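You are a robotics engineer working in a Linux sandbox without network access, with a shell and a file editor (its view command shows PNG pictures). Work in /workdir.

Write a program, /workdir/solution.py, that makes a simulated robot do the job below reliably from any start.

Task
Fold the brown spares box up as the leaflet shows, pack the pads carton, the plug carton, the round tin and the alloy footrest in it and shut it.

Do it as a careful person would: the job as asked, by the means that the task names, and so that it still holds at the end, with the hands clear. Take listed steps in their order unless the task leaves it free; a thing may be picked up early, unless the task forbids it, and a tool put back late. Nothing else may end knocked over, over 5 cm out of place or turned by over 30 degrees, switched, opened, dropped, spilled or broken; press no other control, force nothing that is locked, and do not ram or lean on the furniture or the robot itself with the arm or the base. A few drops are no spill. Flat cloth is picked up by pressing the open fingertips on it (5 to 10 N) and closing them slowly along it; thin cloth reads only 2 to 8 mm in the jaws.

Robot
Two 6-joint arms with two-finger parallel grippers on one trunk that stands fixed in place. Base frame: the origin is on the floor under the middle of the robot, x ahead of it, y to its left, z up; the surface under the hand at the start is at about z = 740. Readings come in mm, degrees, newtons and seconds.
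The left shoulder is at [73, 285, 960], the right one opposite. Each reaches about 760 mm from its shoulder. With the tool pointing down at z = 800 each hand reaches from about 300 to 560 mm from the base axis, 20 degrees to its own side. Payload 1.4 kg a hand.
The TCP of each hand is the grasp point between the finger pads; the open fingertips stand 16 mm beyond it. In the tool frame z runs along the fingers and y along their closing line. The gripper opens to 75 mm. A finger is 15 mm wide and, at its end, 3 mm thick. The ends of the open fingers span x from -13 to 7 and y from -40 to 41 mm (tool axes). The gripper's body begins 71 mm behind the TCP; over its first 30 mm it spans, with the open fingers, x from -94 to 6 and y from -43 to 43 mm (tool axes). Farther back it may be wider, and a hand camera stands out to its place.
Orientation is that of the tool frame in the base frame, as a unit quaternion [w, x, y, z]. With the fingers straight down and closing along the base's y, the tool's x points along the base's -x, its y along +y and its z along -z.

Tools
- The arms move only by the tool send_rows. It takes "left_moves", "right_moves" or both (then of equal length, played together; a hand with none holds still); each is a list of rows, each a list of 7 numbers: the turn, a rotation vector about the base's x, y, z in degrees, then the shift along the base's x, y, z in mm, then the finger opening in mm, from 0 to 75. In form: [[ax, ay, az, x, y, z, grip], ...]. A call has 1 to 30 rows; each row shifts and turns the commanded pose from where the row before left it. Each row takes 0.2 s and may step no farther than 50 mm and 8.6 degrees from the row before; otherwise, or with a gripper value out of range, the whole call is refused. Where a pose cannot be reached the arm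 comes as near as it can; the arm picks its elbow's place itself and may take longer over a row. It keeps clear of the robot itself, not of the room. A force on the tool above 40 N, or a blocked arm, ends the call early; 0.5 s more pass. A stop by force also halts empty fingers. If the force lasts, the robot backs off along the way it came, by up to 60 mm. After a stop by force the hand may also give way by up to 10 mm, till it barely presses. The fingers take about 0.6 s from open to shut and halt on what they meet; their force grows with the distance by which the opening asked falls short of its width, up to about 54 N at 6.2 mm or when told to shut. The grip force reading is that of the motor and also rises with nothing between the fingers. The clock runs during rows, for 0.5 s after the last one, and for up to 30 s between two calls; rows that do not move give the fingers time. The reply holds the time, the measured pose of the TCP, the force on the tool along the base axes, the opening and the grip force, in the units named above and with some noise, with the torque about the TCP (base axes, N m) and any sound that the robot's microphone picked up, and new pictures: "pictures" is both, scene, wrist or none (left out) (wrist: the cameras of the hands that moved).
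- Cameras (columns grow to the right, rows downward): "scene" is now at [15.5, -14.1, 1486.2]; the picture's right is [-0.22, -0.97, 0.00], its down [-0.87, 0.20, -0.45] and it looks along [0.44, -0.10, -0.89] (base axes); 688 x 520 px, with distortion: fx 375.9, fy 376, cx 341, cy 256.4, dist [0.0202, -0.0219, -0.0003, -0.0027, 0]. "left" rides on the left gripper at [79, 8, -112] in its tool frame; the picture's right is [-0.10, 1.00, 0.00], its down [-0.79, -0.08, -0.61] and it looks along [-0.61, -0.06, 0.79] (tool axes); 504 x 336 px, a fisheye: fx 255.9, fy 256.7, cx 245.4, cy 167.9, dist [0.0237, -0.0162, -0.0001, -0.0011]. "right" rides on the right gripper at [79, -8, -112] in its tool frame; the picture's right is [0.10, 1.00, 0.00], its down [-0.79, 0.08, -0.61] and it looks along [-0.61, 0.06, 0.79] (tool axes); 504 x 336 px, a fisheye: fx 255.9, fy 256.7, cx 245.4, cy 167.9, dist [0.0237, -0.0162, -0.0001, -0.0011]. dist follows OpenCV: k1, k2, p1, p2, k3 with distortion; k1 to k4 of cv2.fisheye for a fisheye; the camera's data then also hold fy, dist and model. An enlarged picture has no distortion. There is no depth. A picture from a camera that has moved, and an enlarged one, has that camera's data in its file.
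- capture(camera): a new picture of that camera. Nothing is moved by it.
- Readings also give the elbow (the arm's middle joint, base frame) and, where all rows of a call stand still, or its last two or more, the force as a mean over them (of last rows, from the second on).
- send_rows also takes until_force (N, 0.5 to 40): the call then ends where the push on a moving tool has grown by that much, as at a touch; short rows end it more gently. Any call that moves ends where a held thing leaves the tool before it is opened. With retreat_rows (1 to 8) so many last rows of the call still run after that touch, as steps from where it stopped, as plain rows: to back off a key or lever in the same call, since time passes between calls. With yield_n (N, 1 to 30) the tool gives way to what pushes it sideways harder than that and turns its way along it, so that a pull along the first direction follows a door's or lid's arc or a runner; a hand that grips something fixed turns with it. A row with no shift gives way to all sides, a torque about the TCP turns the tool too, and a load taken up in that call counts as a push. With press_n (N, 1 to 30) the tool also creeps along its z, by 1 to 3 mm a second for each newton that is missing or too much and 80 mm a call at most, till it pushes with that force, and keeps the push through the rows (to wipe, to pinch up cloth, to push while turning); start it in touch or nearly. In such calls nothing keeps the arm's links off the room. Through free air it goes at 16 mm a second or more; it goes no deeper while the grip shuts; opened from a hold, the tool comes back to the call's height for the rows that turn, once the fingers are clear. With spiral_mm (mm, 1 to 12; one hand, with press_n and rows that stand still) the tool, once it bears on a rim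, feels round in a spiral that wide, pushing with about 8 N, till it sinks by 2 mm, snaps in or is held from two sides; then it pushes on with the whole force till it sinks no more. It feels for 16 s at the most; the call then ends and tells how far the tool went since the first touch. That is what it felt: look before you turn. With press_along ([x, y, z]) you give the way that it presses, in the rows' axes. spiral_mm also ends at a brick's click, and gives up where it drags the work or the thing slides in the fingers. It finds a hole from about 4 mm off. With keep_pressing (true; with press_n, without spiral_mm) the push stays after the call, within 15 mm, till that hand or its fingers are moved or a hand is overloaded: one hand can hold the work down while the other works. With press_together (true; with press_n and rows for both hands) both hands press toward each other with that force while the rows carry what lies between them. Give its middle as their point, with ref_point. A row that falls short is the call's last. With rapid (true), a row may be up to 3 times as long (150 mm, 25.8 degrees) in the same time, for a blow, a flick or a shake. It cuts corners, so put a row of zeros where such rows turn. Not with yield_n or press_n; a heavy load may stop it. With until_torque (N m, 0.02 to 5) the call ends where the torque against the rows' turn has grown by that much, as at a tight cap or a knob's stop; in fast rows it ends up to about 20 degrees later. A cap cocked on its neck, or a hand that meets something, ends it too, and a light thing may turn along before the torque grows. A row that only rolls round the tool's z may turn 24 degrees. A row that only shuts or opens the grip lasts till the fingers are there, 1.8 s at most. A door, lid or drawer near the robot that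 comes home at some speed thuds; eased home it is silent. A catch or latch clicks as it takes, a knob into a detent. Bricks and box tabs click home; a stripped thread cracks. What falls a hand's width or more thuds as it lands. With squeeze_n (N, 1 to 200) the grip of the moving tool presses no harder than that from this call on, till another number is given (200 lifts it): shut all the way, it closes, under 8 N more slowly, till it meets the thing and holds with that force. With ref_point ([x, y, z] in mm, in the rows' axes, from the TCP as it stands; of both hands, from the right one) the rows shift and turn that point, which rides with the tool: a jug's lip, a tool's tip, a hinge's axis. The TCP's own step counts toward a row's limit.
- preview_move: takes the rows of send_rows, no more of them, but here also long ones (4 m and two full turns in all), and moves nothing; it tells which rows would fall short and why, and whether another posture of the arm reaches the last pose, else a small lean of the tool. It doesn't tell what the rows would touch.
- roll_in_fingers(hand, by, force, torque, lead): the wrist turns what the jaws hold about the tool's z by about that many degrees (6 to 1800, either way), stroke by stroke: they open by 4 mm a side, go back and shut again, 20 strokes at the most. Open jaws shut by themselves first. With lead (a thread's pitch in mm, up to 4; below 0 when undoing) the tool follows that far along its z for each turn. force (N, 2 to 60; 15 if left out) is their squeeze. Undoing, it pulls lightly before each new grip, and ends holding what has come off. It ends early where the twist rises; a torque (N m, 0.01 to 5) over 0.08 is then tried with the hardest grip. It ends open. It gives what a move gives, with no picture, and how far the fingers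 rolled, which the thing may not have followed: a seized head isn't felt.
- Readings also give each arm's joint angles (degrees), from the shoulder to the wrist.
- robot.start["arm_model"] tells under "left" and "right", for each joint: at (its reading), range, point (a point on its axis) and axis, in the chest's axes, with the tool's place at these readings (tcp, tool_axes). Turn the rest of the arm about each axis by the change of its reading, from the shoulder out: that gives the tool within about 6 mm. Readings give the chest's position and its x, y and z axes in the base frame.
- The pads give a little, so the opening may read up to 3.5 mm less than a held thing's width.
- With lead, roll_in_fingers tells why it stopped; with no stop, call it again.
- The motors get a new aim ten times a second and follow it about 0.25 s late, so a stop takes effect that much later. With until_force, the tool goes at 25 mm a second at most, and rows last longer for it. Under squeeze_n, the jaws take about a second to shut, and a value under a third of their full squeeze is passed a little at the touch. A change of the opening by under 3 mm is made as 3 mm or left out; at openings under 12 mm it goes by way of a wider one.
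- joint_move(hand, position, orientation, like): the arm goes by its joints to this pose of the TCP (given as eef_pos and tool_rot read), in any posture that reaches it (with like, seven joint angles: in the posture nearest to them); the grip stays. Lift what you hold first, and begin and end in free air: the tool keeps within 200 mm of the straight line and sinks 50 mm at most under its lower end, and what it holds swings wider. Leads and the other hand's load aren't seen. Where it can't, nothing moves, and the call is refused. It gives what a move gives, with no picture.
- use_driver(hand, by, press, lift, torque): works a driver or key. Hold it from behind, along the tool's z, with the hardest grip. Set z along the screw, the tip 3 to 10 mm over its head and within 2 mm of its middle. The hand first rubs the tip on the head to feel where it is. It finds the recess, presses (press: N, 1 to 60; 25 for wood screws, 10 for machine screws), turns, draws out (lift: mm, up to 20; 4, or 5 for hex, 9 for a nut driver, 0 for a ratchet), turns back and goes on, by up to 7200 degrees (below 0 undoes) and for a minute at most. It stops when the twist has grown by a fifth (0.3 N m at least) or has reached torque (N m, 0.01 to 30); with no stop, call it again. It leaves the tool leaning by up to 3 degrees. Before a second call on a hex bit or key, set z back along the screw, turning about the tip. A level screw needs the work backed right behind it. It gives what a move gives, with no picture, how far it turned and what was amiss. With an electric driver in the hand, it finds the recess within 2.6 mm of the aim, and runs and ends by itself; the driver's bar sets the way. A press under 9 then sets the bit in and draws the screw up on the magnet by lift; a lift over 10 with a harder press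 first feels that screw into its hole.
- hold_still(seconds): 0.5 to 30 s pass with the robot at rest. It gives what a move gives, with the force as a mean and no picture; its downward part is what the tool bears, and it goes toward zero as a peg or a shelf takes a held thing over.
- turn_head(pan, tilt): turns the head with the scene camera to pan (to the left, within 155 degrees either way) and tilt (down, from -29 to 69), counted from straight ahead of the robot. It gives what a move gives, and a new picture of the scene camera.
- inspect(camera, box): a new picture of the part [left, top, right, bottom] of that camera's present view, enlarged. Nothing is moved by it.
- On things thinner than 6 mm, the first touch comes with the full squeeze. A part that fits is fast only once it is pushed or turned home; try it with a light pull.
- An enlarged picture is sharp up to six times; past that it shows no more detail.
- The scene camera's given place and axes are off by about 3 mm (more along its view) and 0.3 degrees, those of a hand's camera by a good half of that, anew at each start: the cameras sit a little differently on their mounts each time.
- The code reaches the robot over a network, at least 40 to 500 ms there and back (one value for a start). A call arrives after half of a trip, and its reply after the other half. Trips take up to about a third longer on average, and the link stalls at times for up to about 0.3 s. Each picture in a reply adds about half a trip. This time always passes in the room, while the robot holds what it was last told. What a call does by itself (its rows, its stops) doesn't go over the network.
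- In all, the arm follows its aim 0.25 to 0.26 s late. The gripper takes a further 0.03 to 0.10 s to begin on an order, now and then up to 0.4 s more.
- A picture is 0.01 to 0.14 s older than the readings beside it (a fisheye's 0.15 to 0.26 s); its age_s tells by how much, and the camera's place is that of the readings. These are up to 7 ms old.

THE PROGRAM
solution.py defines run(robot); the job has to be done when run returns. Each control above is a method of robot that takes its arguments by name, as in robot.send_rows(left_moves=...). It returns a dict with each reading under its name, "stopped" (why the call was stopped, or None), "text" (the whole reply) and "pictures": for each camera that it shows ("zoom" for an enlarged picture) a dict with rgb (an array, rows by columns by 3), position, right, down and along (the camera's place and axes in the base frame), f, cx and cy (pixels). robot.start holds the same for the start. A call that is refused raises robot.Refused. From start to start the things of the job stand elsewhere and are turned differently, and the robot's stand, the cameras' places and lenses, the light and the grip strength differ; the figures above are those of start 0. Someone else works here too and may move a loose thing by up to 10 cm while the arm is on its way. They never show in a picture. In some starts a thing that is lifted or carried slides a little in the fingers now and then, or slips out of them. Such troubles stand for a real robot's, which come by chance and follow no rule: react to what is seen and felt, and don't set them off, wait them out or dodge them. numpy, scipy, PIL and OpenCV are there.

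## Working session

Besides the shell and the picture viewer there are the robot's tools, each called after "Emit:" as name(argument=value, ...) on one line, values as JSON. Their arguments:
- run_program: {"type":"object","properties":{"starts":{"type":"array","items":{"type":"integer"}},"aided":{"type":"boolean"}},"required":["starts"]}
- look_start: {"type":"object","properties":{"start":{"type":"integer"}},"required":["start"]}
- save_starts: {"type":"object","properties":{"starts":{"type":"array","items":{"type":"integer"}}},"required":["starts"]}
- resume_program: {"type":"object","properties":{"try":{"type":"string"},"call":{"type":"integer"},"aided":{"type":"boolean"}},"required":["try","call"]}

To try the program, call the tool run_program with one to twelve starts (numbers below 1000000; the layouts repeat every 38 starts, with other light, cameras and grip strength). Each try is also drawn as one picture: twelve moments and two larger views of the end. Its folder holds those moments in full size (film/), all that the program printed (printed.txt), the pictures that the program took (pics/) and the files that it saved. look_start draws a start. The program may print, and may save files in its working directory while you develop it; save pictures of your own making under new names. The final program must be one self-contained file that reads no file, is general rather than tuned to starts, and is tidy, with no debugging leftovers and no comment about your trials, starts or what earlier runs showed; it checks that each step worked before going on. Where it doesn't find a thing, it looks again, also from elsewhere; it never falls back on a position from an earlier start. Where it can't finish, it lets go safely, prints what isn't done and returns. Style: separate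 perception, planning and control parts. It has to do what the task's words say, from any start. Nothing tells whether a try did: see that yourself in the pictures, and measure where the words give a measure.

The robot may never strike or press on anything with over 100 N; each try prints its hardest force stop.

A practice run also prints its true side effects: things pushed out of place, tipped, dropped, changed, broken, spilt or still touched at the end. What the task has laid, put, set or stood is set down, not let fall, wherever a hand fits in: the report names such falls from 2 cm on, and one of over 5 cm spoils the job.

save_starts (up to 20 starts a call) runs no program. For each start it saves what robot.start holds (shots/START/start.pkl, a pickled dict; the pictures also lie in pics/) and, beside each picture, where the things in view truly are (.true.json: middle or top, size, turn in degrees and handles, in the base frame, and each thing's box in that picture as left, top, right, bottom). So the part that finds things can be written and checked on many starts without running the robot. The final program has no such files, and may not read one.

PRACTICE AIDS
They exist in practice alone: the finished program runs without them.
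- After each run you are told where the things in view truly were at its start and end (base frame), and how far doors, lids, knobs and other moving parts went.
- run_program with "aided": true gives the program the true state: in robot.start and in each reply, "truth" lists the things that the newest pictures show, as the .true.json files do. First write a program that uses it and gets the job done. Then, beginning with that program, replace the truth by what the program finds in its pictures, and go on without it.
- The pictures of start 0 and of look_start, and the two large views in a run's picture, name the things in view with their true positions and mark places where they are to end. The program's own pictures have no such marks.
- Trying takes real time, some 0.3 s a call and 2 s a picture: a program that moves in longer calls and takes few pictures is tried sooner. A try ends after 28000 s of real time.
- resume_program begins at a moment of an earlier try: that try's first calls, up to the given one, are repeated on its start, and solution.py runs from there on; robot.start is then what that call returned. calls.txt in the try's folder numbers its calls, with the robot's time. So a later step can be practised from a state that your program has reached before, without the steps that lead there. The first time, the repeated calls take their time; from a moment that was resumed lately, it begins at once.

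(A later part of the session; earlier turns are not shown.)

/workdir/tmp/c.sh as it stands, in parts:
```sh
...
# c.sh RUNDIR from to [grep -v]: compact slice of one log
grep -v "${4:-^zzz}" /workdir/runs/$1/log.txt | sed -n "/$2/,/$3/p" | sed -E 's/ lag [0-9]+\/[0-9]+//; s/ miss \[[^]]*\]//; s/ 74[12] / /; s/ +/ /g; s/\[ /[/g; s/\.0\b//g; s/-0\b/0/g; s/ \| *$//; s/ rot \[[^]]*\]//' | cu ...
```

```bash
cd /workdir && cat tmp/c.sh; cl(){ sed -E 's/ g ([0-9.]+) gF [0-9]+/ g\1/; s/lag [0-9/]+ //' | cut -c1-190; }; echo ==87; sed -n '/STEP roll the front/,$p' runs/069_start87/log.txt | cl | head -30; echo ==104; sed -n '/STEP roll the front/,$p' runs/069_start104/log.txt | cl | head -70
```

```text
#!/bin/bash
# c.sh RUNDIR from to [grep -v]: compact slice of one log
grep -v "${4:-^zzz}" /workdir/runs/$1/log.txt | sed -n "/$2/,/$3/p" | sed -E 's/ lag [0-9]+\/[0-9]+//; s/ miss \[[^]]*\]//; s/ 74[12] / /; s/ +/ /g; s/\[ /[/g; s/\.0\b//g; s/-0\b/0/g; s/ \| *$//; s/ rot \[[^]]*\]//' | cut -c1-170
==87
STEP roll the front wall and lock it 805.2
[814.6] hold l g0.0 tip [-38 40 -3] off [-3 -2 -6] rot [-2 1 0] F [ 2 4 22] | (377 15 741 1 0) near_back=87 
   look r True #318 n 169 sup 0.93 chi 6 box 365 20 1.4 (377 15 1) 
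[823.8] raised | (377 28 741 1 0) inner=55 top=1 front=4 
   look r True #322 n 170 sup 0.97 chi 11 box 368 31 1.3 (377 28 1) front 2(4)
TROUBLE the front wall does not stay up
   look HEAD True #330 n 347 sup 0.99 chi 11 box 373 31 0.9 (377 28 1) 
[850.8] hold l g0.0 tip [-39 40 -3] off [-4 -2 -6] rot [-2 2 0] F [ 1 5 23] |  
   look r True #335 n 166 sup 0.92 chi 4 box 368 31 1.4 (377 27 1) 
[859.9] raised | (377 39 741 1 0) 
   look r True #339 n 151 sup 0.90 chi 10 box 369 41 1.0 (377 39 1) front 2(4)
TROUBLE the front wall does not stay up
   look HEAD True #347 n 341 sup 0.97 chi 10 box 373 42 0.6 (377 39 1) 
[885.1] drag [[-2.0, -1.0, -0.0]] | (377 24 741 1 0) 
[887.6] dragged |  
   look l True #353 n 119 sup 0.97 chi 1 box 373 25 0.9 (377 24 1) 
[897.8] hold l g0.0 tip [-37 43 -3] off [-2 1 -6] rot [-1 1 0] F [ 1 4 22] |  
   look r True #358 n 181 sup 0.92 chi 2 box 368 26 1.1 (377 24 1) 
[906.9] raised | (376 35 741 1 0) 
   look r True #362 n 161 sup 0.86 chi 11 box 368 35 0.6 (376 34 1) front 2(5)
TROUBLE the front wall does not stay up
   look HEAD True #370 n 345 sup 0.98 chi 11 box 373 38 0.5 (376 34 1) 
[933.6] hold l g0.0 tip [-40 40 -3] off [-5 -2 -6] rot [-2 2 0] F [ 1 5 22] |  
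   look r True #375 n 172 sup 0.89 chi 2 box 368 36 0.8 (376 34 1) 
[942.8] raised | (376 47 741 0 0) 
   look r True #379 n 171 sup 0.82 chi 6 box 369 47 0.2 (376 47 0) front 19(5)
TROUBLE the front wall does not stay up
GAVE UP roll the front wall and lock it
[958.5] end |  
==104
STEP roll the front wall and lock it 755.5
[766.8] drag [[1.0, -0.0, -0.0]] | (357 21 742 4 0) 
[769.2] dragged |  
   look l True #315 n 122 sup 1.00 chi 2 box 359 25 4.1 (357 21 4) 
[779.2] hold l g0.0 tip [-39 43  0] off [-5 1 -2] rot [-1 2 0] F [ 3 4 23] | (355 21 741 4 0) near_back=85 near=82 
   look r True #320 n 135 sup 0.82 chi 5 box 357 23 4.0 (355 21 4) 
[788.1] raised | (355 23 741 4 0) near=80 front=33 
   look r True #324 n 167 sup 0.85 chi 1 box 356 26 3.9 (355 23 4) front 32(33)
[794.0] risen r g45.9 tip [ -9 -44 49] off [ 2 1 -3] rot [-0 -1 -0] F [-1 -4 4] | near_front=88 top=7 inner=89 front=83 far_front=88 
[796.0]  follow [0 0 0] r g36.4 tip [-14 -46 49] off [ 1 -1 -1] rot [ 0 1 -0] F [-2 -5 9] | near_front=98 top=8 inner=95 front=92 near=82 far_front=99 
[797.3]  follow [0 0 0] r g36.2 tip [-13 -45 51] off [ 2 -0 7] rot [ 1 1 -1] F [-2 -5 18] | inner=96 
[798.5]  follow [ 1 1 -4] r g36.2 tip [-13 -45 49] off [ 2 -0 5] rot [ 0 1 -1] F [ 0 -4 20] | inner=100 
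[802.6]  follow [ 1 2 -7] r g33.3 tip [-12 -49 18] off [ 2 -4 -19] rot [ 0 0 -0] F [1 2 8] | near_front=90 inner=118 front=90 top=30 near=86 far_front=90 far=86 
[803.9]  follow [-0 -0 2] r g33.2 tip [-11 -49 18] off [ 3 -4 -19] rot [-0 0 -0] F [2 2 2] |  
[806.8]  follow [-1 -2 8] r g28.2 tip [ -9 -48 18] off [ 5 -3 -13] rot [-1 1 -0] F [ 1 2 -2] | inner=124 
[808.0]  follow [-1 -2 8] r g28.4 tip [ -9 -49 18] off [ 5 -4 -13] rot [-1 1 -0] F [-1 0 -2] |  
[808.0] rolled z 20 r g28.4 tip [ -9 -49 18] off [ 5 -4 -13] rot [-1 1 -0] F [-1 0 -2] |  
[811.2]  follow [0 0 0] r g20.1 tip [ -6 -49 17] off [ 4 -4 -11] rot [-1 0 -0] F [-4 -3 -1] | inner=122 top=42 
[812.4]  follow [-0 -1 4] r g20.1 tip [ -6 -49 18] off [ 4 -4 -10] rot [-1 0 0] F [-3 -1 -3] | (355 21 741 4 0) 
[813.7]  follow [-0 -1 6] r g10.2 tip [ -2 -49 19] off [ 3 -4 -7] rot [-1 0 0] F [ 5 5 -3] | top=54 near=88 far=88 
[814.9]  follow [-0 -1 8] r g8.3 tip [ -1 -48 20] off [ 1 -3 -5] rot [-1 0 0] F [ 5 7 -4] | top=58 
[816.5] squeezed r g8.3 tip [ -1 -48 20] off [ 1 -3 -4] rot [-1 0 0] F [ 5 6 -5] |  
[821.2] palm 6 z 69 r g8.7 tip [ 9 -38 22] off [10 10 2] rot [-1 -4 4] F [-10 -6 10] | (363 15 742 8 0) inner=120 top=60 
[822.4] palm 14/9 z 71 r g8.5 tip [ 8 -41 20] off [9 7 0] rot [-1 -2 4] F [ 9 2 14] |  
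[823.6] palm 21/9 z 71 r g8.5 tip [ 9 -43 18] off [10 5 -1] rot [-1 -2 4] F [ 8 2 21] |  
[824.8] palm 25/9 z 71 r g8.5 tip [ 9 -44 18] off [10 5 -2] rot [-1 -2 4] F [ 8 3 24] |  
[826.0] palm 25/4 z 71 r g8.5 tip [ 9 -44 18] off [10 4 -2] rot [-1 -2 4] F [ 6 1 23] |  
[827.1] palm 22/200 z 70 r g8.5 tip [ 9 -44 18] off [10 5 -2] rot [-1 -2 4] F [ 2 -2 22] |  
[828.3] palm 25/8 z 71 r g8.5 tip [ 9 -44 18] off [10 4 -2] rot [-1 -2 4] F [ 4 0 24] |  
[829.5] palm 27/3 z 71 r g8.5 tip [ 9 -44 17] off [10 4 -2] rot [-1 -2 4] F [ 9 2 26] |  
[830.6] palm 22/200 z 70 r g8.5 tip [ 9 -44 18] off [10 5 -1] rot [-1 -2 4] F [ 0 -2 22] |  
[831.8] palm 27/13 z 71 r g8.5 tip [ 9 -44 17] off [10 4 -2] rot [-1 -2 4] F [ 6 2 27] |  
[833.0] palm 22/200 z 70 r g8.5 tip [ 9 -44 18] off [10 5 -1] rot [-1 -2 4] F [ 6 0 22] |  
[834.2] palm 27/5 z 71 r g8.5 tip [ 9 -44 17] off [10 4 -2] rot [-1 -2 4] F [ 7 0 26] |  
[842.4] front | (360 11 741 6 0) inner=74 near_front=86 near_back=83 top=34 front=52 near=80 far_front=86 far=83 
   look HEAD True #363 n 265 sup 0.81 chi 1 box 362 14 6.2 (360 11 6) front 90(52) top 90(34) inner 90(74)
   overhang 63.9
   look HEAD True #366 n 321 sup 0.95 chi 1 box 362 14 6.1 (360 11 6) front 49(52) top 40(34) inner 69(74)
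TROUBLE the front wall has not locked
   look HEAD True #368 n 322 sup 0.95 chi 1 box 362 14 6.1 (360 11 6) 
[863.2] hold l g0.0 tip [-42 40  0] off [-7 -2 -2] rot [-2 2 -0] F [ 1 6 21] |  
   look r True #373 n 140 sup 0.80 chi 5 box 362 15 5.9 (360 11 6) front 45(52)
[867.9] risen r g66.1 tip [-20 -44 61] off [1 1 0] rot [-1 -0 -0] F [ 3 -7 -3] | near_front=98 top=30 inner=67 front=91 
[869.9]  follow [0 0 0] r g36.4 tip [-12 -49 41] off [ 2 -4 -9] rot [-1 1 0] F [-4 -3 5] | near_front=89 inner=91 front=88 near=83 
[871.2]  follow [-0 -1 3] r g36.4 tip [-12 -49 41] off [ 3 -4 -9] rot [-1 1 -0] F [-2 -1 3] |  
[872.6]  follow [-0 -2 6] r g36.4 tip [-10 -50 40] off [ 4 -5 -5] rot [-1 1 -0] F [-4 -3 7] | top=33 inner=95 
[874.3]  follow [-0 -2 5] r g33.0 tip [-11 -50 32] off [ 3 -5 -5] rot [-1 1 -0] F [-0 0 10] | inner=104 top=36 near=84 far=84 
[878.3]  follow [ 0 -2 4] r g28.9 tip [ -9 -49 27] off [ 5 -4 -4] rot [-1 0 0] F [-1 -2 5] | inner=107 top=43 
[878.3] rolled z 30 r g28.9 tip [ -9 -49 27] off [ 5 -4 -4] rot [-1 0 0] F [-1 -2 5] |  
[881.6]  follow [0 0 0] r g18.9 tip [ -4 -51 18] off [ 5 -6 -10] rot [-1 1 0] F [-4 -3 5] | inner=116 front=90 top=51 near=87 far=87 
[882.8]  follow [ 0 -0 3] r g18.9 tip [ -4 -51 18] off [ 5 -6 -10] rot [-2 1 0] F [-2 -2 2] |  
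[884.1]  follow [ 0 -0 6] r g10.0 tip [ -2 -51 18] off [ 3 -6 -8] rot [-1 1 0] F [ 5 4 -5] | inner=121 top=57 
[885.3]  follow [ 0 -1 7] r g9.9 tip [ -1 -51 19] off [ 4 -6 -7] rot [-1 1 0] F [ 4 5 -7] |  
[886.5]  follow [ 0 -1 8] r g8.5 tip [ -1 -50 20] off [ 1 -5 -5] rot [-1 1 0] F [ 4  6 -11] | top=59 
[888.1] squeezed r g8.5 tip [ -1 -50 20] off [ 1 -5 -5] rot [-1 1 0] F [ 4  5 -10] | (360 9 742 6 1) 
[892.6] palm 6 z 69 r g8.7 tip [ 8 -41 21] off [ 8 10 2] rot [-1 -4 4] F [-13 -8 11] | (368 5 742 10 0) 
[893.8] palm 14/9 z 70 r g8.7 tip [ 7 -44 19] off [ 8 7 -0] rot [-1 -2 4] F [ 9 3 15] | inner=119 top=60 
[895.0] palm 21/9 z 70 r g8.7 tip [ 8 -46 17] off [ 9 5 -2] rot [-1 -2 4] F [ 7 0 21] |  
[896.2] palm 25/9 z 71 r g8.7 tip [ 8 -46 17] off [ 9 5 -2] rot [-1 -2 4] F [10 2 24] |  
[897.3] palm 25/4 z 71 r g8.7 tip [ 8 -46 17] off [ 8 5 -2] rot [-1 -2 4] F [ 9 3 24] |  
[898.5] palm 22/200 z 70 r g8.7 tip [ 8 -46 17] off [ 8 5 -2] rot [-1 -2 4] F [ 4 -0 22] |  
[899.7] palm 25/8 z 71 r g8.7 tip [ 8 -46 17] off [ 9 5 -2] rot [-1 -2 4] F [ 3 -1 26] |  
[900.9] palm 27/3 z 71 r g8.7 tip [ 8 -46 17] off [ 8 4 -2] rot [-1 -2 4] F [ 3 1 27] |  
[902.0] palm 22/200 z 70 r g8.7 tip [ 8 -46 17] off [ 8 5 -1] rot [-1 -2 4] F [ 1 -2 22] |  
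[903.2] palm 27/13 z 71 r g8.7 tip [ 8 -46 17] off [ 9 4 -2] rot [-1 -2 4] F [ 3 0 27] |  
[904.4] palm 22/200 z 70 r g8.7 tip [ 8 -46 18] off [ 8 5 -1] rot [-1 -2 4] F [ 4 -1 22] |  
[905.6] palm 27/5 z 71 r g8.7 tip [ 8 -46 17] off [ 9 4 -2] rot [-1 -2 4] F [ 4 1 26] |  
[913.8] front | (366 2 741 8 0) inner=74 near_front=86 top=34 front=52 near=80 far=83 
   look HEAD True #411 n 263 sup 0.79 chi 5 box 368 5 8.7 (366 2 8) front 90(52) top 90(34) inner 90(74)
   overhang 63.5
```

```bash
cd /workdir && cl(){ sed -E 's/ g ([0-9.]+) gF [0-9]+/ g\1/; s/lag [0-9/]+ //' | cut -c1-190; }; echo ==97; sed -n "/STEP fold the lid's far/,\$p" runs/069_start97/log.txt | cl | head -50; echo ==81;  sed -n "/STEP lay the/,\$p" runs/069_start81/log.txt | cl | head -40
```

```text
==97
STEP fold the lid's far wing up 910.0
   look l True #359 n 155 sup 0.96 chi 16 box 376 -87 5.5 (377 -92 5) 
[920.9] snug 6 l g54.7 tip [-9 0 3] off [ 6 0 -0] rot [ 0 -2 0] F [10 -1 9] | (374 -92 742 5 0) 
[936.4] shut -5 l g40.1 tip [ 1 2 -0] off [ 7 2 -2] rot [ 2 -1 0] F [ 3 -2 23] | (376 -91 742 4 0) 
[940.0] lever 42 44 l g40.1 tip [ 0 3 -1] off [ 2 3 -5] rot [ 2 -3 1] F [-4 0 24] | far_wing=48 
[945.7] far_wing | (375 -91 741 6 0) far_wing=18 
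   look l True #368 n 139 sup 0.84 chi 45 box 372 -89 6.0 (375 -91 6) far_wing 1(18)
[952.3] snug 18 l g54.5 tip [-6 1 -1] off [ 9 1 -3] rot [ 1 -2 -0] F [ 8 -1 24] |  
[959.0] shut -5 l g41.4 tip [4 2 1] off [10 2 -2] rot [ 2 -1 -0] F [ 1 -2 23] | (378 -90 742 5 0) 
[962.6] lever 42 44 l g37.4 tip [ 4 3 -0] off [ 4 3 -5] rot [ 2 -4 1] F [-5 -0 24] | far_wing=70 
[968.3] far_wing | far_wing=34 
   look l True #377 n 158 sup 0.98 chi 14 box 374 -88 6.1 (377 -91 6) far_wing 31(34)
[976.6] shut -1.5 l g36.5 tip [-4 -1 2] off [ 4 -1 -1] rot [ 0 -1 -0] F [ 1 -0 11] | far_wing=40 
[979.1] pinch l g2.1 tip [-0 -1 2] off [ 4 -1 -1] rot [ 0 -1 -0] F [ 5 -2 14] | far_wing=91 
[983.5] bent 58 l g3.4 tip [-7 -4 -2] off [-2 -4 -5] rot [ 1 2 -3] F [ 5 -3 17] | (363 -94 742 3 0) far_wing=141 
[987.4] far_wing | (366 -92 742 4 0) far_wing=77 STOP row 2 (left hand): the held thing left the tool
   look l True #386 n 55 sup 0.95 chi 14 box 363 -86 4.0 (366 -92 4) far_wing 71(77)
[1000.6] hold r g0.0 tip [-13 157  4] off [12 19 2] rot [ 6 -1 0] F [-1 -4 22] | (392 -53 751 5 6) far_wing=86 near_back=57 far_back=87 lid=5 far=91 
[1003.5] over l g2.1 tip [21 8 37] off [48 8 13] rot [ 2 -10  0] F [-1 6 10] | (393 -53 741 5 0) lid=2 
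[1005.9] pressed l g2.1 tip [18 10 32] off [48 10 12] rot [ 3 -11 -0] F [10 5 26] | lid=0 
[1011.8] far_wing | (385 -55 751 4 6) near_back=75 back=2 lid=2 far_back=84 
   weak look 0.05 n 4
   weak look 0.10 n 3
   look l False #398 n 3 sup 0.10 chi 14 box 363 -86 4.0 (283 -45 4) near_back 92(75) far_wing 94(76)
   look HEAD False #402 n 53 sup 0.23 chi 14 box 564 521 59.6 (479 472 86) near_back 92(76) far_wing 70(45)
   look HEAD False #404 n 54 sup 0.23 chi 14 box 564 522 59.6 (479 472 86) flap 58(60) near_back 92(76) far_wing 70(45)
TROUBLE the box is not seen clearly
   look HEAD False #406 n 54 sup 0.23 chi 14 box 564 522 59.6 (480 472 86) near_back 92(76) far_wing 70(45)
   look HEAD False #408 n 53 sup 0.23 chi 14 box 565 522 59.6 (480 472 86) flap 58(60) near_back 92(76) far_wing 70(45)
TROUBLE the left arm cannot reach [404. 753. 828.]
   look HEAD False #410 n 54 sup 0.23 chi 14 box 565 523 59.5 (480 472 86) near_back 92(76) far_wing 70(45)
   look HEAD False #412 n 55 sup 0.23 chi 14 box 565 523 59.5 (480 472 86) flap 58(60) near_back 92(76) far_wing 71(45)
TROUBLE the left arm cannot reach [404. 753. 828.]
   look HEAD False #414 n 54 sup 0.23 chi 14 box 566 523 59.5 (480 472 86) near_back 92(76) far_wing 71(45)
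   look HEAD False #416 n 52 sup 0.22 chi 14 box 566 523 59.5 (480 473 86) flap 58(60) near_back 92(76) far_wing 74(45)
TROUBLE the left arm cannot reach [404. 752. 828.]
GAVE UP fold the lid's far wing up
[1024.4] end | (479 472 865 86 47) far_wing=45 lid=-3 far_back=95 back=-2 
==81
STEP lay the blank out 181.9
   look l True #60 n 188 sup 0.98 chi 13 box 339 227 13.9 (340 229 14) 
   look l True #62 n 165 sup 0.99 chi 6 box 339 227 13.9 (340 229 14) 
   look l True #64 n 143 sup 1.00 chi 3 box 339 227 13.9 (340 229 14) 
   look l True #66 n 118 sup 0.98 chi 2 box 339 227 13.9 (340 229 14) 
[214.2] drag [[7.0, -9.0, -0.0]] | (372 155 741 12 0) 
[216.1] drag [[-0.0, 0.0, -0.0]] | (379 148 741 12 0) 
[218.8] dragged |  
   look l True #73 n 145 sup 0.99 chi 4 box 379 145 12.4 (379 148 12) 
   look r True #76 n 213 sup 0.99 chi 2 box 378 146 12.3 (379 148 12) 
   look r True #78 n 271 sup 1.00 chi 7 box 378 146 12.5 (379 148 12) 
[242.8] drag [[8.0, -12.0, -0.0], [-11.0, -12.0, -0.0]] | (379 141 741 10 0) 
[244.9] drag [[1.0, -1.0, -0.0], [-3.0, -3.0, -0.0]] | (378 133 741 7 0) 
[247.6] dragged |  
   look l True #86 n 139 sup 0.99 chi 2 box 379 132 7.5 (378 133 7) 
CHECKPOINT 3 86
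STEP work the inner wall's crease 247.6
   look l True #89 n 156 sup 0.99 chi 1 box 380 129 7.2 (378 133 7) 
TROUBLE the left arm cannot reach [403. -44. 812.]
   look HEAD True #94 n 437 sup 0.99 chi 1 box 378 132 7.4 (378 133 7) 
   look l True #96 n 153 sup 0.99 chi 2 box 380 131 7.6 (378 133 7) 
TROUBLE the left arm cannot reach [405. -42. 812.]
   look HEAD True #101 n 438 sup 0.99 chi 2 box 378 132 7.4 (378 133 7) 
   look l True #103 n 152 sup 0.99 chi 1 box 379 131 7.6 (378 133 7) 
TROUBLE the left arm cannot reach [403. -42. 812.]
   look HEAD True #108 n 438 sup 0.99 chi 1 box 378 132 7.4 (378 133 7) 
   look l True #110 n 151 sup 0.99 chi 0 box 378 132 7.6 (378 133 7) 
TROUBLE the left arm cannot reach [403. -42. 812.]
GAVE UP work the inner wall's crease
[306.2] end |  
```

```bash
cd /workdir && cl(){ sed -E 's/ g ([0-9.]+) gF [0-9]+/ g\1/; s/lag [0-9/]+ //; s/ (near|far)[a-z_]*=[-0-9]+//g' | cut -c1-150; }; for s in 85 106 79 97 88 93 90 112; do echo ==$s; sed -n '/STEP roll the front/,/STEP fold the lid/p' runs/069_start$s/log.txt | grep -E "raised|risen|rolled|squeezed|palm|SOUND|TROUB|\] front|look r" | cl | awk '/palm/{n++; if(n>4 && n%4) next} !/palm/{n=0} {print}'; done
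```

```text
==85
   look r True #342 n 172 sup 0.92 chi 2 box 369 28 1.4 (368 22 1) 
[863.2] raised | (368 24 741 2 0) inner=47 front=42 
   look r True #346 n 188 sup 0.86 chi 3 box 369 31 1.3 (368 24 2) front 42(42)
[869.2] risen r g45.9 tip [-13 -44 51] off [-2 1 -1] rot [ 0 -0 0] F [-4 -3 5] | top=7 inner=72 front=90 
[882.0] rolled z 16 r g29.0 tip [-12 -46 16] off [0 0 0] rot [0 0 0] F [ 0 -0 1] |  STOP row 6 (right hand): the held thing left the tool
[893.0] squeezed r g8.2 tip [ -1 -48 20] off [ 1 -3 -5] rot [-1 0 0] F [ 5  7 -12] | (368 22 742 2 1) 
[897.7] palm 6 z 69 r g8.9 tip [ 5 -44 24] off [6 4 5] rot [-2 -2 2] F [-13 -6 10] | (373 18 741 4 0) inner=119 top=60 
[899.0] palm 14/9 z 71 r g8.9 tip [ 4 -46 22] off [6 1 3] rot [-1 -1 2] F [ 4 0 14] |  
[900.2] palm 21/9 z 71 r g8.9 tip [ 5 -48 20] off [ 7 -1 2] rot [-1 -1 2] F [ 6 2 20] |  
[901.4] palm 25/9 z 72 r g8.9 tip [ 6 -49 20] off [ 7 -1 2] rot [-1 -0 2] F [ 2 0 26] |  
   SOUND heard: click, click
[903.9] palm 22/200 z 70 r g8.6 tip [ 5 -47 19] off [6 1 1] rot [-1 -1 2] F [-0 -1 23] | inner=100 top=80 
[912.3] front | (370 15 741 2 0) top=78 
   look r True #381 n 113 sup 0.97 chi 5 box 372 20 1.9 (370 15 2) 
==106
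   look r True #309 n 144 sup 0.92 chi 3 box 371 17 1.6 (372 18 1) 
[888.7] raised | inner=48 front=42 
   look r True #313 n 200 sup 0.93 chi 1 box 370 15 1.2 (372 20 1) front 44(42)
[895.6] risen r g46.4 tip [-13 -45 51] off [-3 -0 -1] rot [ 0 -0 0] F [-3 -2 6] | top=6 inner=74 front=88 
[909.6] rolled z 28 r g29.0 tip [-12 -46 25] off [ 2 -1 -6] rot [-1 1 -0] F [-1 -0 10] |  
[921.4] squeezed r g8.1 tip [ -4 -47 20] off [-2 -2 -5] rot [-0 0 0] F [ 3 6 -1] |  
[927.0] palm 6 z 67 r g9.0 tip [ 1 -44 24] off [5 3 4] rot [-1 -2 2] F [-10 -4  8] | (376 15 741 3 0) inner=119 top=60 
[928.6] palm 14/9 z 69 r g9.0 tip [ 2 -44 23] off [6 3 3] rot [-1 -1 2] F [ 8 3 15] |  
[930.2] palm 21/9 z 69 r g9.0 tip [ 3 -46 21] off [7 1 2] rot [-1 -1 2] F [ 6 2 20] |  
[931.7] palm 25/9 z 70 r g9.0 tip [ 3 -47 21] off [7 0 1] rot [-1 -1 2] F [ 4 2 25] |  
   SOUND heard: click, click
[938.6] palm 27/3 z 68 r g9.3 tip [ 4 -47 19] off [ 7 0 -1] rot [-1 -1 2] F [ 0 0 26] | inner=100 top=81 
[948.7] front | top=79 
   look r True #349 n 115 sup 0.98 chi 4 box 377 13 3.4 (376 15 3) 
==79
   look r True #292 n 181 sup 0.88 chi 2 box 367 14 2.5 (369 11 2) 
[746.1] raised | (370 16 741 2 0) inner=45 front=41 
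   look r True #296 n 203 sup 0.92 chi 5 box 367 16 2.1 (370 16 2) front 43(41)
[751.9] risen r g46.5 tip [-12 -43 53] off [-2 2 1] rot [ 1 -1 -0] F [ 1 -2 6] | top=7 inner=70 front=89 
[759.9] rolled z 36 r g29.4 tip [-15 -45 32] off [-1 0 1] rot [ 0 1 -0] F [-2 -2 16] |  
[765.9] squeezed r g8.0 tip [ -6 -44 32] off [-4 1 6] rot [ 0 -0 0] F [4 5 5] | top=56 
[770.9] palm 6 z 67 r g9.1 tip [ -0 -40 35] off [6 3 3] rot [-1 -2 3] F [-13 -7  9] | (374 12 741 5 0) top=60 inner=119 
[772.2] palm 14/9 z 69 r g8.8 tip [ 0 -41 34] off [6 3 2] rot [-1 -2 3] F [ 7 4 13] |  
[773.4] palm 21/9 z 69 r g8.8 tip [ 1 -42 33] off [7 1 0] rot [-1 -1 3] F [ 3 2 20] |  
[774.7] palm 25/9 z 69 r g8.8 tip [ 1 -43 32] off [ 7 1 -0] rot [-1 -1 3] F [ 2 -0 25] |  
   SOUND heard: click, click
[780.3] palm 27/3 z 68 r g9.8 tip [ 1 -43 30] off [ 7 1 -2] rot [-1 -1 3] F [ 2 2 24] | top=80 inner=99 
[789.5] front |  
   look r True #328 n 116 sup 0.97 chi 3 box 375 11 4.6 (374 12 5) 
==97
   look r True #278 n 143 sup 0.94 chi 3 box 363 26 3.8 (370 21 3) 
[751.1] raised | inner=55 front=43 
   look r True #282 n 213 sup 0.97 chi 3 box 362 23 3.4 (370 21 3) front 45(43)
[757.0] risen r g45.6 tip [-12 -43 50] off [-2 2 -3] rot [ 0 -0 0] F [ 0 -1 6] | top=5 inner=81 front=85 
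[763.9] rolled z 29 r g29.6 tip [-11 -48 26] off [ 3 -3 -5] rot [-1 1 -0] F [ 0 -1 12] |  
[769.7] squeezed r g8.2 tip [ -2 -46 24] off [ 0 -1 -1] rot [-1 -0 0] F [ 5 5 -1] |  
[774.7] palm 6 z 65 r g8.9 tip [ 2 -45 27] off [4 1 2] rot [-1 -1 2] F [-13 -6  9] | (374 18 741 6 0) inner=119 top=60 
[776.0] palm 14/9 z 65 r g8.9 tip [ 3 -45 26] off [4 1 2] rot [-2 -1 2] F [-10 -3 17] | top=64 inner=116 
[777.4] palm 21/9 z 65 r g9.1 tip [ 3 -46 25] off [ 5 -1 0] rot [-2 -1 2] F [-5 -1 23] | top=70 inner=110 
[778.7] palm 25/9 z 63 r g9.1 tip [ 4 -48 23] off [ 6 -2 -2] rot [-2 -0 3] F [-1 1 28] | top=74 inner=106 
   SOUND heard: click, click
[780.0] palm 25/4 z 64 r g9.5 tip [ 4 -47 24] off [ 6 -2 -0] rot [-1 0 3] F [ 2 3 27] | top=81 inner=99 
[788.6] front |  
   look r True #310 n 116 sup 0.98 chi 3 box 370 18 5.7 (374 18 6) 
==88
   look r True #295 n 140 sup 0.88 chi 7 box 366 20 2.6 (366 11 2) 
[804.8] raised | inner=48 front=42 
   look r True #299 n 172 sup 0.92 chi 3 box 366 18 2.3 (366 12 2) front 44(42)
[811.5] risen r g45.6 tip [-12 -43 52] off [-2 2 -0] rot [ 0 -1 0] F [ 2 -2 5] | top=8 inner=76 front=84 
[818.1] rolled z 31 r g29.4 tip [-14 -47 27] off [ 1 -2 -3] rot [-0 1 -0] F [-2 -3 13] |  
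[827.1] squeezed r g8.4 tip [ -4 -45 23] off [-2 -0 -2] rot [-0 -1 0] F [ 6 6 -3] |  
[832.3] palm 6 z 66 r g8.4 tip [ 2 -42 26] off [6 3 3] rot [-1 -1 3] F [-15 -7 10] | (371 8 741 5 0) inner=120 top=60 
[833.7] palm 14/9 z 68 r g8.4 tip [ 2 -42 26] off [6 3 3] rot [-1 -1 3] F [-2 0 18] |  
[835.1] palm 21/9 z 68 r g8.4 tip [ 3 -44 24] off [7 1 1] rot [-2 -1 3] F [-3 -1 24] |  
[836.5] palm 25/9 z 66 r g8.4 tip [ 4 -46 22] off [ 8 -1 -1] rot [-2 -1 3] F [-3 -0 26] |  
[842.1] palm 27/3 z 65 r g8.4 tip [ 5 -47 20] off [ 9 -1 -2] rot [-2 -0 3] F [-3 -1 28] |  
[847.7] palm 27/5 z 65 r g8.4 tip [ 5 -46 20] off [ 9 -1 -3] rot [-2 -0 3] F [ 0 1 28] |  
[857.0] front | (369 5 741 4 0) inner=72 top=34 front=52 
TROUBLE the front wall has not locked
   look r True #342 n 182 sup 0.87 chi 3 box 370 13 3.8 (369 5 4) front 63(52)
[886.9] risen r g65.9 tip [-24 -45 62] off [-3 1 1] rot [ 0 -0 0] F [ 1 -4 -4] | inner=70 front=90 
[899.3] rolled z 20 r g30.2 tip [ -9 -51 19] off [ 5 -6 -12] rot [-2 2 -0] F [-6 -4 3] |  
[910.2] squeezed r g8.4 tip [ -0 -49 18] off [ 2 -4 -7] rot [-1 1 0] F [ 6  8 -11] | 
[915.4] palm 6 z 66 r g8.6 tip [ 10 -38 16] off [10 11 -1] rot [-1 -3 5] F [-14 -8 10] | (380 -3 742 9 0) inner=119 
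[916.8] palm 14/9 z 67 r g8.6 tip [ 10 -39 15] off [11 10 -2] rot [-1 -3 5] F [-14 -7 18] |  
[918.1] palm 21/9 z 68 r g8.6 tip [ 11 -39 14] off [11 10 -3] rot [-2 -3 5] F [-13 -8 25] | top=61 
[919.5] palm 25/9 z 64 r g8.6 tip [ 12 -41 11] off [12 8 -6] rot [-2 -3 5] F [-10 -7 27] | inner=118 
[925.1] palm 27/3 z 63 r g8.6 tip [ 13 -42 10] off [13 7 -7] rot [-2 -2 5] F [-11 -6 30] | inner=114 
[930.8] palm 27/5 z 64 r g8.6 tip [ 13 -42 10] off [13 8 -7] rot [-2 -2 5] F [-7 -3 28] |  
[940.0] front | (378 -7 741 6 0) inner=71 top=38 front=52 
TROUBLE the front wall has not locked
   look r True #397 n 159 sup 0.88 chi 1 box 375 21 6.8 (374 14 7) front 62(51)
[983.5] risen r g66.4 tip [-23 -46 60] off [-3 -1 0] rot [0 0 0] F [ 5 -3 -2] | top=34 inner=66 front=88 
[995.9] rolled z 21 r g28.9 tip [ -9 -52 19] off [ 5 -7 -12] rot [-1 2 -0] F [-5 -4 2] |  
[1008.2] squeezed r g8.4 tip [ 1 -51 20] off [ 3 -6 -5] rot [-1 1 0] F [ 4 6 -6] |  
[1013.4] palm 6 z 66 r g9.2 tip [ 7 -50 22] off [6 2 4] rot [-1 -1 2] F [-12 -6 10] | (378 6 741 9 0) inner=118 top=62 
[1014.8] palm 14/9 z 67 r g9.2 tip [ 7 -50 22] off [6 1 4] rot [-1 -1 2] F [-8 -4 18] | inner=113 top=67 
[1016.3] palm 21/9 z 67 r g9.2 tip [ 7 -52 21] off [ 7 -0 3] rot [-2 -0 2] F [-4 -1 25] | inner=106 top=74 
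   SOUND heard: click, click
[1017.7] palm 25/9 z 64 r g9.2 tip [ 9 -54 18] off [ 8 -3 0] rot [-2 1 2] F [-1 -1 27] | inner=101 top=80 
[1027.0] front |  
   look r True #432 n 108 sup 0.93 chi 4 box 382 12 9.0 (378 6 9) 
==93
   look r True #316 n 142 sup 0.93 chi 6 box 370 23 1.3 (375 21 1) 
[845.7] raised | inner=44 top=3 front=41 
   look r True #320 n 213 sup 0.98 chi 3 box 370 19 0.8 (375 21 1) front 44(41)
[852.1] risen r g46.2 tip [-13 -44 52] off [-2 1 -0] rot [ 0 -1 -0] F [-2 -3 6] | top=9 inner=74 front=81 
[861.9] rolled z 27 r g30.4 tip [-12 -45 24] off [ 2 -0 -7] rot [-0 -0 -0] F [2 3 8] |  
[870.3] squeezed r g8.2 tip [ -6 -44 23] off [-4 1 -2] rot [ 0 -1 0] F [ 4 9 -2] |  
[875.4] palm 6 z 62 r g8.8 tip [ -4 -45 25] off [ 2 -1 2] rot [-1 -0 1] F [-11 -2  8] | (377 19 741 2 0) top=60 inner=119 
[877.0] palm 14/9 z 62 r g9.0 tip [ -2 -42 24] off [4 1 1] rot [-2 -2 2] F [-12 -3 17] | (379 17 741 3 0) top=64 inner=116 
[878.4] palm 21/9 z 63 r g9.2 tip [ -2 -43 23] off [ 4 1 -0] rot [-2 -1 2] F [-8 -2 24] | top=69 inner=111 
[879.8] palm 25/9 z 61 r g9.2 tip [ -0 -45 21] off [ 5 -1 -2] rot [-2 -1 2] F [-1 1 26] | top=73 inner=107 
   SOUND heard: click, click
[881.3] palm 25/4 z 60 r g9.4 tip [ 0 -45 21] off [ 6 -2 -2] rot [-2 -0 3] F [-4 -0 26] | top=82 inner=99 
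[890.1] front |  
   look r True #350 n 114 sup 0.97 chi 0 box 378 18 2.9 (378 17 3) 
==90
   look r True #324 n 145 sup 0.97 chi 7 box 369 16 3.2 (364 16 3) 
[799.6] raised | inner=55 front=42 
   look r True #328 n 202 sup 0.98 chi 2 box 369 14 2.8 (364 16 3) front 44(42)
[805.4] risen r g45.7 tip [-11 -44 49] off [-1 1 -4] rot [-0 -1 -0] F [ 2 -2 4] | top=6 inner=87 front=80 
[815.2] rolled z 4 r g28.4 tip [-10 -47  2] off [ 4 -2 -29] rot [-2 0 -0] F [ 0 2 -3] |  
[825.0] squeezed r g7.9 tip [ -1 -48 22] off [ 1 -3 -3] rot [-0 0 1] F [ 6  8 -10] |  
[829.6] palm 6 z 64 r g8.6 tip [ -0 -49 25] off [ 1 -1 4] rot [-0 -0 1] F [-12 -5 10] | (366 13 741 4 0) inner=119 top=60 
[830.9] palm 14/9 z 66 r g9.0 tip [ 1 -49 25] off [ 2 -1 4] rot [-1 -0 1] F [-11 -3 18] | inner=117 top=63 
[832.1] palm 21/9 z 66 r g9.4 tip [ 1 -50 24] off [ 2 -2 4] rot [-1 0 1] F [-7 -1 25] | inner=104 top=76 
   SOUND heard: click, click
[833.2] palm 25/9 z 64 r g9.4 tip [ 3 -52 22] off [ 4 -4 2] rot [-1 1 1] F [-2 2 27] | top=80 inner=101 
[841.1] front |  
   look r True #360 n 116 sup 0.97 chi 0 box 374 11 4.2 (366 13 4) 
==112
   look r True #352 n 147 sup 0.90 chi 4 box 368 20 0.7 (368 21 0) 
[906.4] raised | (368 28 741 1 0) inner=48 front=20 
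   look r True #356 n 185 sup 0.95 chi 1 box 369 25 0.8 (368 28 1) front 22(20)
[912.9] risen r g45.9 tip [-11 -44 53] off [-1 1 0] rot [ 0 -0 -0] F [-3 -5 6] | top=8 inner=81 front=80 
[919.5] rolled z 33 r g29.7 tip [-13 -45 30] off [ 1 0 -1] rot [-0 0 -0] F [-1 -3 16] |  
[926.0] squeezed r g7.9 tip [ -4 -44 29] off [-2 1 4] rot [-0 -0 0] F [5 5 3] | 
[931.1] palm 6 z 67 r g8.9 tip [ 1 -40 33] off [5 4 3] rot [-2 -2 2] F [-12 -7  9] | (373 24 741 3 0) top=60 inner=119 
[932.4] palm 14/9 z 69 r g8.9 tip [ 2 -40 32] off [6 4 2] rot [-1 -1 2] F [ 8 4 14] |  
[933.6] palm 21/9 z 69 r g8.9 tip [ 2 -41 30] off [6 2 1] rot [-1 -1 2] F [ 1 -0 20] |  
[934.9] palm 25/9 z 69 r g8.9 tip [ 3 -42 29] off [ 7 1 -0] rot [-1 -1 2] F [ 7 3 23] |  
   SOUND heard: click, click
[940.0] palm 27/3 z 67 r g9.9 tip [ 3 -42 27] off [ 7 1 -2] rot [-1 -1 2] F [ 6 2 25] | top=81 inner=99 
[948.2] front |  
   look r True #387 n 113 sup 0.97 chi 3 box 375 20 3.0 (372 23 3) 
```

```bash
cd /workdir && cl(){ sed -E 's/ g ([0-9.]+) gF [0-9]+/ g\1/; s/lag [0-9/]+ //' | cut -c1-190; }; echo ==76;  sed -n "/STEP lay the/,\$p" runs/069_start76/log.txt | cl | head -24; echo; for s in 104 87 85 106 79 97 88 93 90 112; do echo $s $(sed -n '/STEP work the inner/,/STEP fold the far/p' runs/069_start$s/log.txt | grep -oE "inner=[0-9]+|\] (shut|pinch|lever|bent)" | tr -d ']' | tr '\n' ' ') / $(sed -n '/STEP fold the far/,/STEP roll/p' runs/069_start$s/log.txt | grep -oE "inner=[0-9]+" | tr '\n' ' '); done; sed -n 378,392p runs/069_start97/calls.txt | cut -c1-200; grep -h "left the tool" runs/069_*/log.txt | cut -c1-40,100-260 | head -20
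```

```text
==76
STEP lay the blank out 125.2
   look l True #43 n 168 sup 0.99 chi 2 box 323 31 40.7 (319 23 41) 
   look l True #45 n 171 sup 0.99 chi 2 box 323 31 40.7 (319 23 41) 
   look l True #47 n 169 sup 0.99 chi 4 box 323 31 40.7 (319 23 41) 
   look l True #49 n 83 sup 0.97 chi 1 box 323 31 40.7 (319 23 41) 
[154.8] drag [[-3.0, -4.0, 0.0]] | (373 107 741 45 0) 
[157.3] dragged |  
   look l True #55 n 111 sup 0.97 chi 4 box 377 116 45.3 (373 107 45) 
   look r True #58 n 199 sup 0.99 chi 6 box 377 115 45.2 (373 107 45) 
   look r True #60 n 210 sup 0.99 chi 3 box 378 115 45.3 (373 107 45) 
OUT OF REACH ['row 11 (row 11: the arm would meet the other arm; short by 26.0 mm and 5.0 degrees)']
REFUSED it found no way there; nothing moved
TROUBLE the left arm was stopped on its way
REFUSED it found no way there; nothing moved
   look HEAD True #70 n 325 sup 0.98 chi 3 box 377 115 45.2 (373 107 45) 
   look l True #72 n 171 sup 0.97 chi 2 box 377 116 45.3 (373 107 45) 
   look l True #74 n 195 sup 0.97 chi 1 box 377 115 45.3 (373 107 45) 
   look l True #76 n 175 sup 0.98 chi 3 box 376 115 45.3 (373 107 45) 
   look l True #78 n 126 sup 0.92 chi 2 box 377 115 45.3 (373 107 45) 
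   look r True #81 n 195 sup 0.99 chi 1 box 377 115 45.3 (373 107 45) 
   look r True #83 n 213 sup 0.99 chi 1 box 377 115 45.3 (373 107 45) 
OUT OF REACH ['row 11 (row 11: the arm would meet the other arm; short by 26.0 mm and 5.0 degrees)']
REFUSED it found no way there; nothing moved
TROUBLE the left arm was stopped on its way

104 shut lever inner=45 inner=18 shut lever inner=75 inner=37 shut inner=47 lever inner=109 inner=53 / inner=52
87 shut lever inner=46 inner=19 shut lever inner=74 inner=36 shut inner=48 lever inner=110 inner=54 / inner=53 inner=51
85 shut lever inner=46 inner=19 shut lever inner=74 inner=36 shut inner=53 pinch inner=84 bent inner=47 / inner=45
106 shut lever inner=46 inner=19 shut lever inner=77 inner=39 shut inner=47 pinch inner=86 bent inner=48 / inner=46
79 shut lever inner=46 inner=19 shut lever inner=75 inner=37 shut inner=48 pinch inner=82 bent inner=45 / inner=44
97 shut lever inner=46 inner=19 shut lever inner=78 inner=39 shut inner=46 lever inner=110 inner=55 / inner=53
88 shut lever inner=47 inner=19 shut lever inner=76 inner=38 shut inner=54 pinch inner=86 bent inner=48 / inner=47
93 shut lever inner=46 inner=19 shut lever inner=75 inner=37 shut inner=52 pinch inner=80 bent inner=44 / inner=43 inner=40
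90 shut lever inner=45 inner=18 shut lever inner=74 inner=36 shut inner=44 lever inner=107 inner=54 / inner=53
112 shut lever inner=46 inner=18 shut lever inner=74 inner=36 shut inner=52 pinch inner=87 bent inner=48 / inner=47 inner=45
378 971.1 s send_rows
379 973.8 s send_rows
380 976.6 s send_rows
381 979.1 s send_rows
382 983.5 s send_rows
383 985.2 s send_rows
384 986.2 s joint_move
385 987.4 s send_rows
386 987.6 s capture
387 992.5 s send_rows
388 996.5 s send_rows
389 997.9 s send_rows
390 1000.6 s send_rows
391 1003.5 s send_rows
392 1005.9 s send_rows
[126.8] set r g 0.0 gF 13 tip [283 358 3750 -90 0) STOP row 6 (right hand): the held thing left the tool
[77.2] set r g 0.0 gF 6 tip [-146  69  36 750 -157 0) STOP row 5 (right hand): the held thing left the tool
[882.0]  follow [ 0 1 -4] r g 29.0 gF 1 0 | inner=123 top=30 near=87 far=87 STOP row 6 (right hand): the held thing left the tool
[882.0] rolled z 16 r g 29.0 gF 1 tip [-TOP row 6 (right hand): the held thing left the tool
[559.5] lever 46 41 l g 25.0 gF 2 tip [  STOP row 11 (left hand): the held thing left the tool
[1118.7] lever 58 34 l g 19.7 gF 2 tip [ing=86 STOP row 11 (left hand): the held thing left the tool
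[987.4] far_wing | (366 -92 742 4 0) farol
```

```bash
cd /workdir; cl(){ sed -E 's/ g ([0-9.]+) gF [0-9]+/ g\1/; s/lag [0-9/]+ //' | cut -c1-180; }; sed -n "/STEP pack the round/,/STEP shut/p" runs/069_start90/log.txt | cl | head -60; grep -n "tin(" runs/069_start90/log.txt | tail -4 | cl; python3 tmp/levers.py 069 1 | cut -c1-220
```

```text
STEP pack the round tin 1561.9
   look r True #685 n 54 sup 0.86 chi 1 box 386 -80 -4.8 (380 -81 -4) 
transfer round tin [ 341. -308.] 45 grasp [0. 0. 0.] 2 70.0 to [ 380. -121.] 85
   find round tin 0.68 [ 340. -306.] 0
[1569.6] down r g69.8 tip [-1 1 3] off [-1 1 -2] rot [-0 0 -0] F [ 0 -2 3] |  
[1573.2] got r g49.0 tip [-1 1 3] off [-1 1 -2] rot [-0 0 -0] F [ 0 -0 2] |  
[1578.8] set r g49.0 tip [ 2 0 11] off [2 0 7] rot [-0 -0 1] F [-4 -2 7] | tin(374 -117 763 -116 26) 
[1582.6] off |  
   find round tin 0.55 [ 381. -118.] 0
pack round tin off 3.6 [ -2. -38.   3.]
CHECKPOINT 15 694
STEP pack the alloy footrest 1584.0
   look r True #696 n 57 sup 0.88 chi 0 box 386 -80 -4.7 (380 -81 -4) 
transfer alloy footrest [ 279. -306.] 90 grasp [0. 0. 0.] 2 42.0 to [332. -73.] 85
   find alloy footrest 0.57 [ 280. -302.] 89
[1591.8] down r g41.8 tip [-1 3 2] off [-1 3 -3] rot [-0 1 -0] F [ 1 -0 3] |  
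[1595.2] got r g20.2 tip [-1 3 2] off [-1 3 -3] rot [-0 1 -0] F [ 0 -1 4] |  
[1602.5] set r g20.2 tip [-1 2 1] off [-1 2 -3] rot [ 0 0 -0] F [ 2 -0 2] | rest(323 -73 754 85 1) 
[1606.3] off |  
   find alloy footrest 0.60 [331. -72.] 83
pack alloy footrest off 3.0 [-56.   3.   3.]
CHECKPOINT 16 705
STEP shut the lid 1607.9
15:[43.1] down r g42.5 tip [-0 1 4] off [-0 1 -1] rot [ 0 -0 -0] F [-1 0 4] | (307 89 742 -30 0) pads(472 -78 750 4 0) plug(562 -166 750 111 0) tin(473 -200 750 160 0) rest(296 -13
24:[74.5] set r g48.6 tip [ 0 -1 3] off [ 0 -1 -1] rot [-0 -0 0] F [1 2 4] | tin(333 -306 750 -154 0) 
412:[1578.8] set r g49.0 tip [ 2 0 11] off [2 0 7] rot [-0 -0 1] F [-4 -2 7] | tin(374 -117 763 -116 26) 
104 |inner 0>45 18>75 37>109 |far x0 x0 0>54 24>80 P39 |near 0>48 19>64 P31
106 |inner 0>46 19>77 P39 |far x0 0>49 20>75 37>119 P63 |near 2>49 20>66 33>98 P49 |flap 0>47 21>81 P39 |far_wing x0 0>49 20>72 36>120 P63 |near_wing 0>46 19>66 P31
112 |inner 0>46 18>74 P36 |far x0 0>48 20>76 38>120 P64 |near 2>46 17>60 28>75 P36 |flap 0>47 20>78 P37 |far_wing x0 0>49 21>71 35>118 P60 |near_wing x0 x0 3>43 17>57 26>70 P33
76 
79 |inner 0>46 19>75 P37 |far 0>48 19>70 34>112 55>136 P69 |near 0>48 18>64 31>82 P39 |flap 0>48 20>76 36>127 |far_wing 0>48 18>70 P34 |near_wing x0 0>48 20>69 P33
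81 |inner
85 |inner 0>46 19>74 P36 |far x0 x0 x0 x4 5>50 20>77 P38 |near 0>48 19>65 31>97 P51 |flap 0>48 20>78 P37 |far_wing x0 0>49 19>70 33>122 P62 |near_wing x0 x0 3>55 24>76 P36
87 |inner 0>46 19>74 36>110 |far 0>48 20>76 38>113 P56 |near 0>50 16>61 29>77 36>85 P42
88 |inner 0>47 19>76 P38 |far x0 0>48 20>78 P39 |near 0>48 18>65 32>101 P52 |flap 0>47 20>83 P40 |far_wing x0 x0 x0 5>51 22>69 34>115 P59 |near_wing 0>49 20>74 P36
90 |inner 0>45 18>74 36>107 |far x0 0>48 19>78 38>121 P60 |near 0>48 18>62 30>78 37>105 P54 |flap 0>47 19>76 35>128 |far_wing x0 0>50 20>71 35>122 P65 |near_wing x0 x0 x0 x0 x0 x0 x0 x0 x0 x0 x2 5>51 22>78 P37 P69
93 |inner 0>46 19>75 P37 |far x0 0>55 24>81 P40 |near x0 8>51 20>66 32>101 P49 |flap 0>46 18>77 P37 |far_wing x0 0>49 21>72 35>86 P43 |near_wing 0>48 18>65 31>91 P44
97 |inner 0>46 19>78 39>110 |far 0>48 18>77 P38 |near 0>48 19>66 32>99 P50 |flap 0>48 20>80 P38 |far_wing 0>48 18>70 P34
inner
   -5.0 -2+ -2+ 0+ 1+ 1+ 2+ 2+ 2+ 2+ 3+
far
   -6.5 6x
   -5.0 -2x -1x 0x 0+ 1x 1x 1x 2+ 2x 2+ 3x 3+ 3+ 3+ 3+ 4+ 5x 6+
   -3.5 1+ 4x
near
   -5.0 -12+ 3+ 3x 4+ 4+ 5+ 5+ 5+ 5+ 5+
   -1.5 0+
flap
   -5.0 0+ 1+ 1+ 1+ 1+ 3+ 3+ 6+
far_wing
   -6.5 7+
   -5.0 -1x -1x -1x -1x 0x 0+ 1x 2+ 3+ 4+ 4+ 5+ 6+ 8x
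   -3.5 2x
near_wing
   -5.0 1+ 2x 3x 3x 4+ 4x 4+ 5x 9+
   -3.5 -4+ -1+
   -1.5 1+ 2x 2x 2x 2x 2x 2x 2x 2x 2x 3x 3x
```

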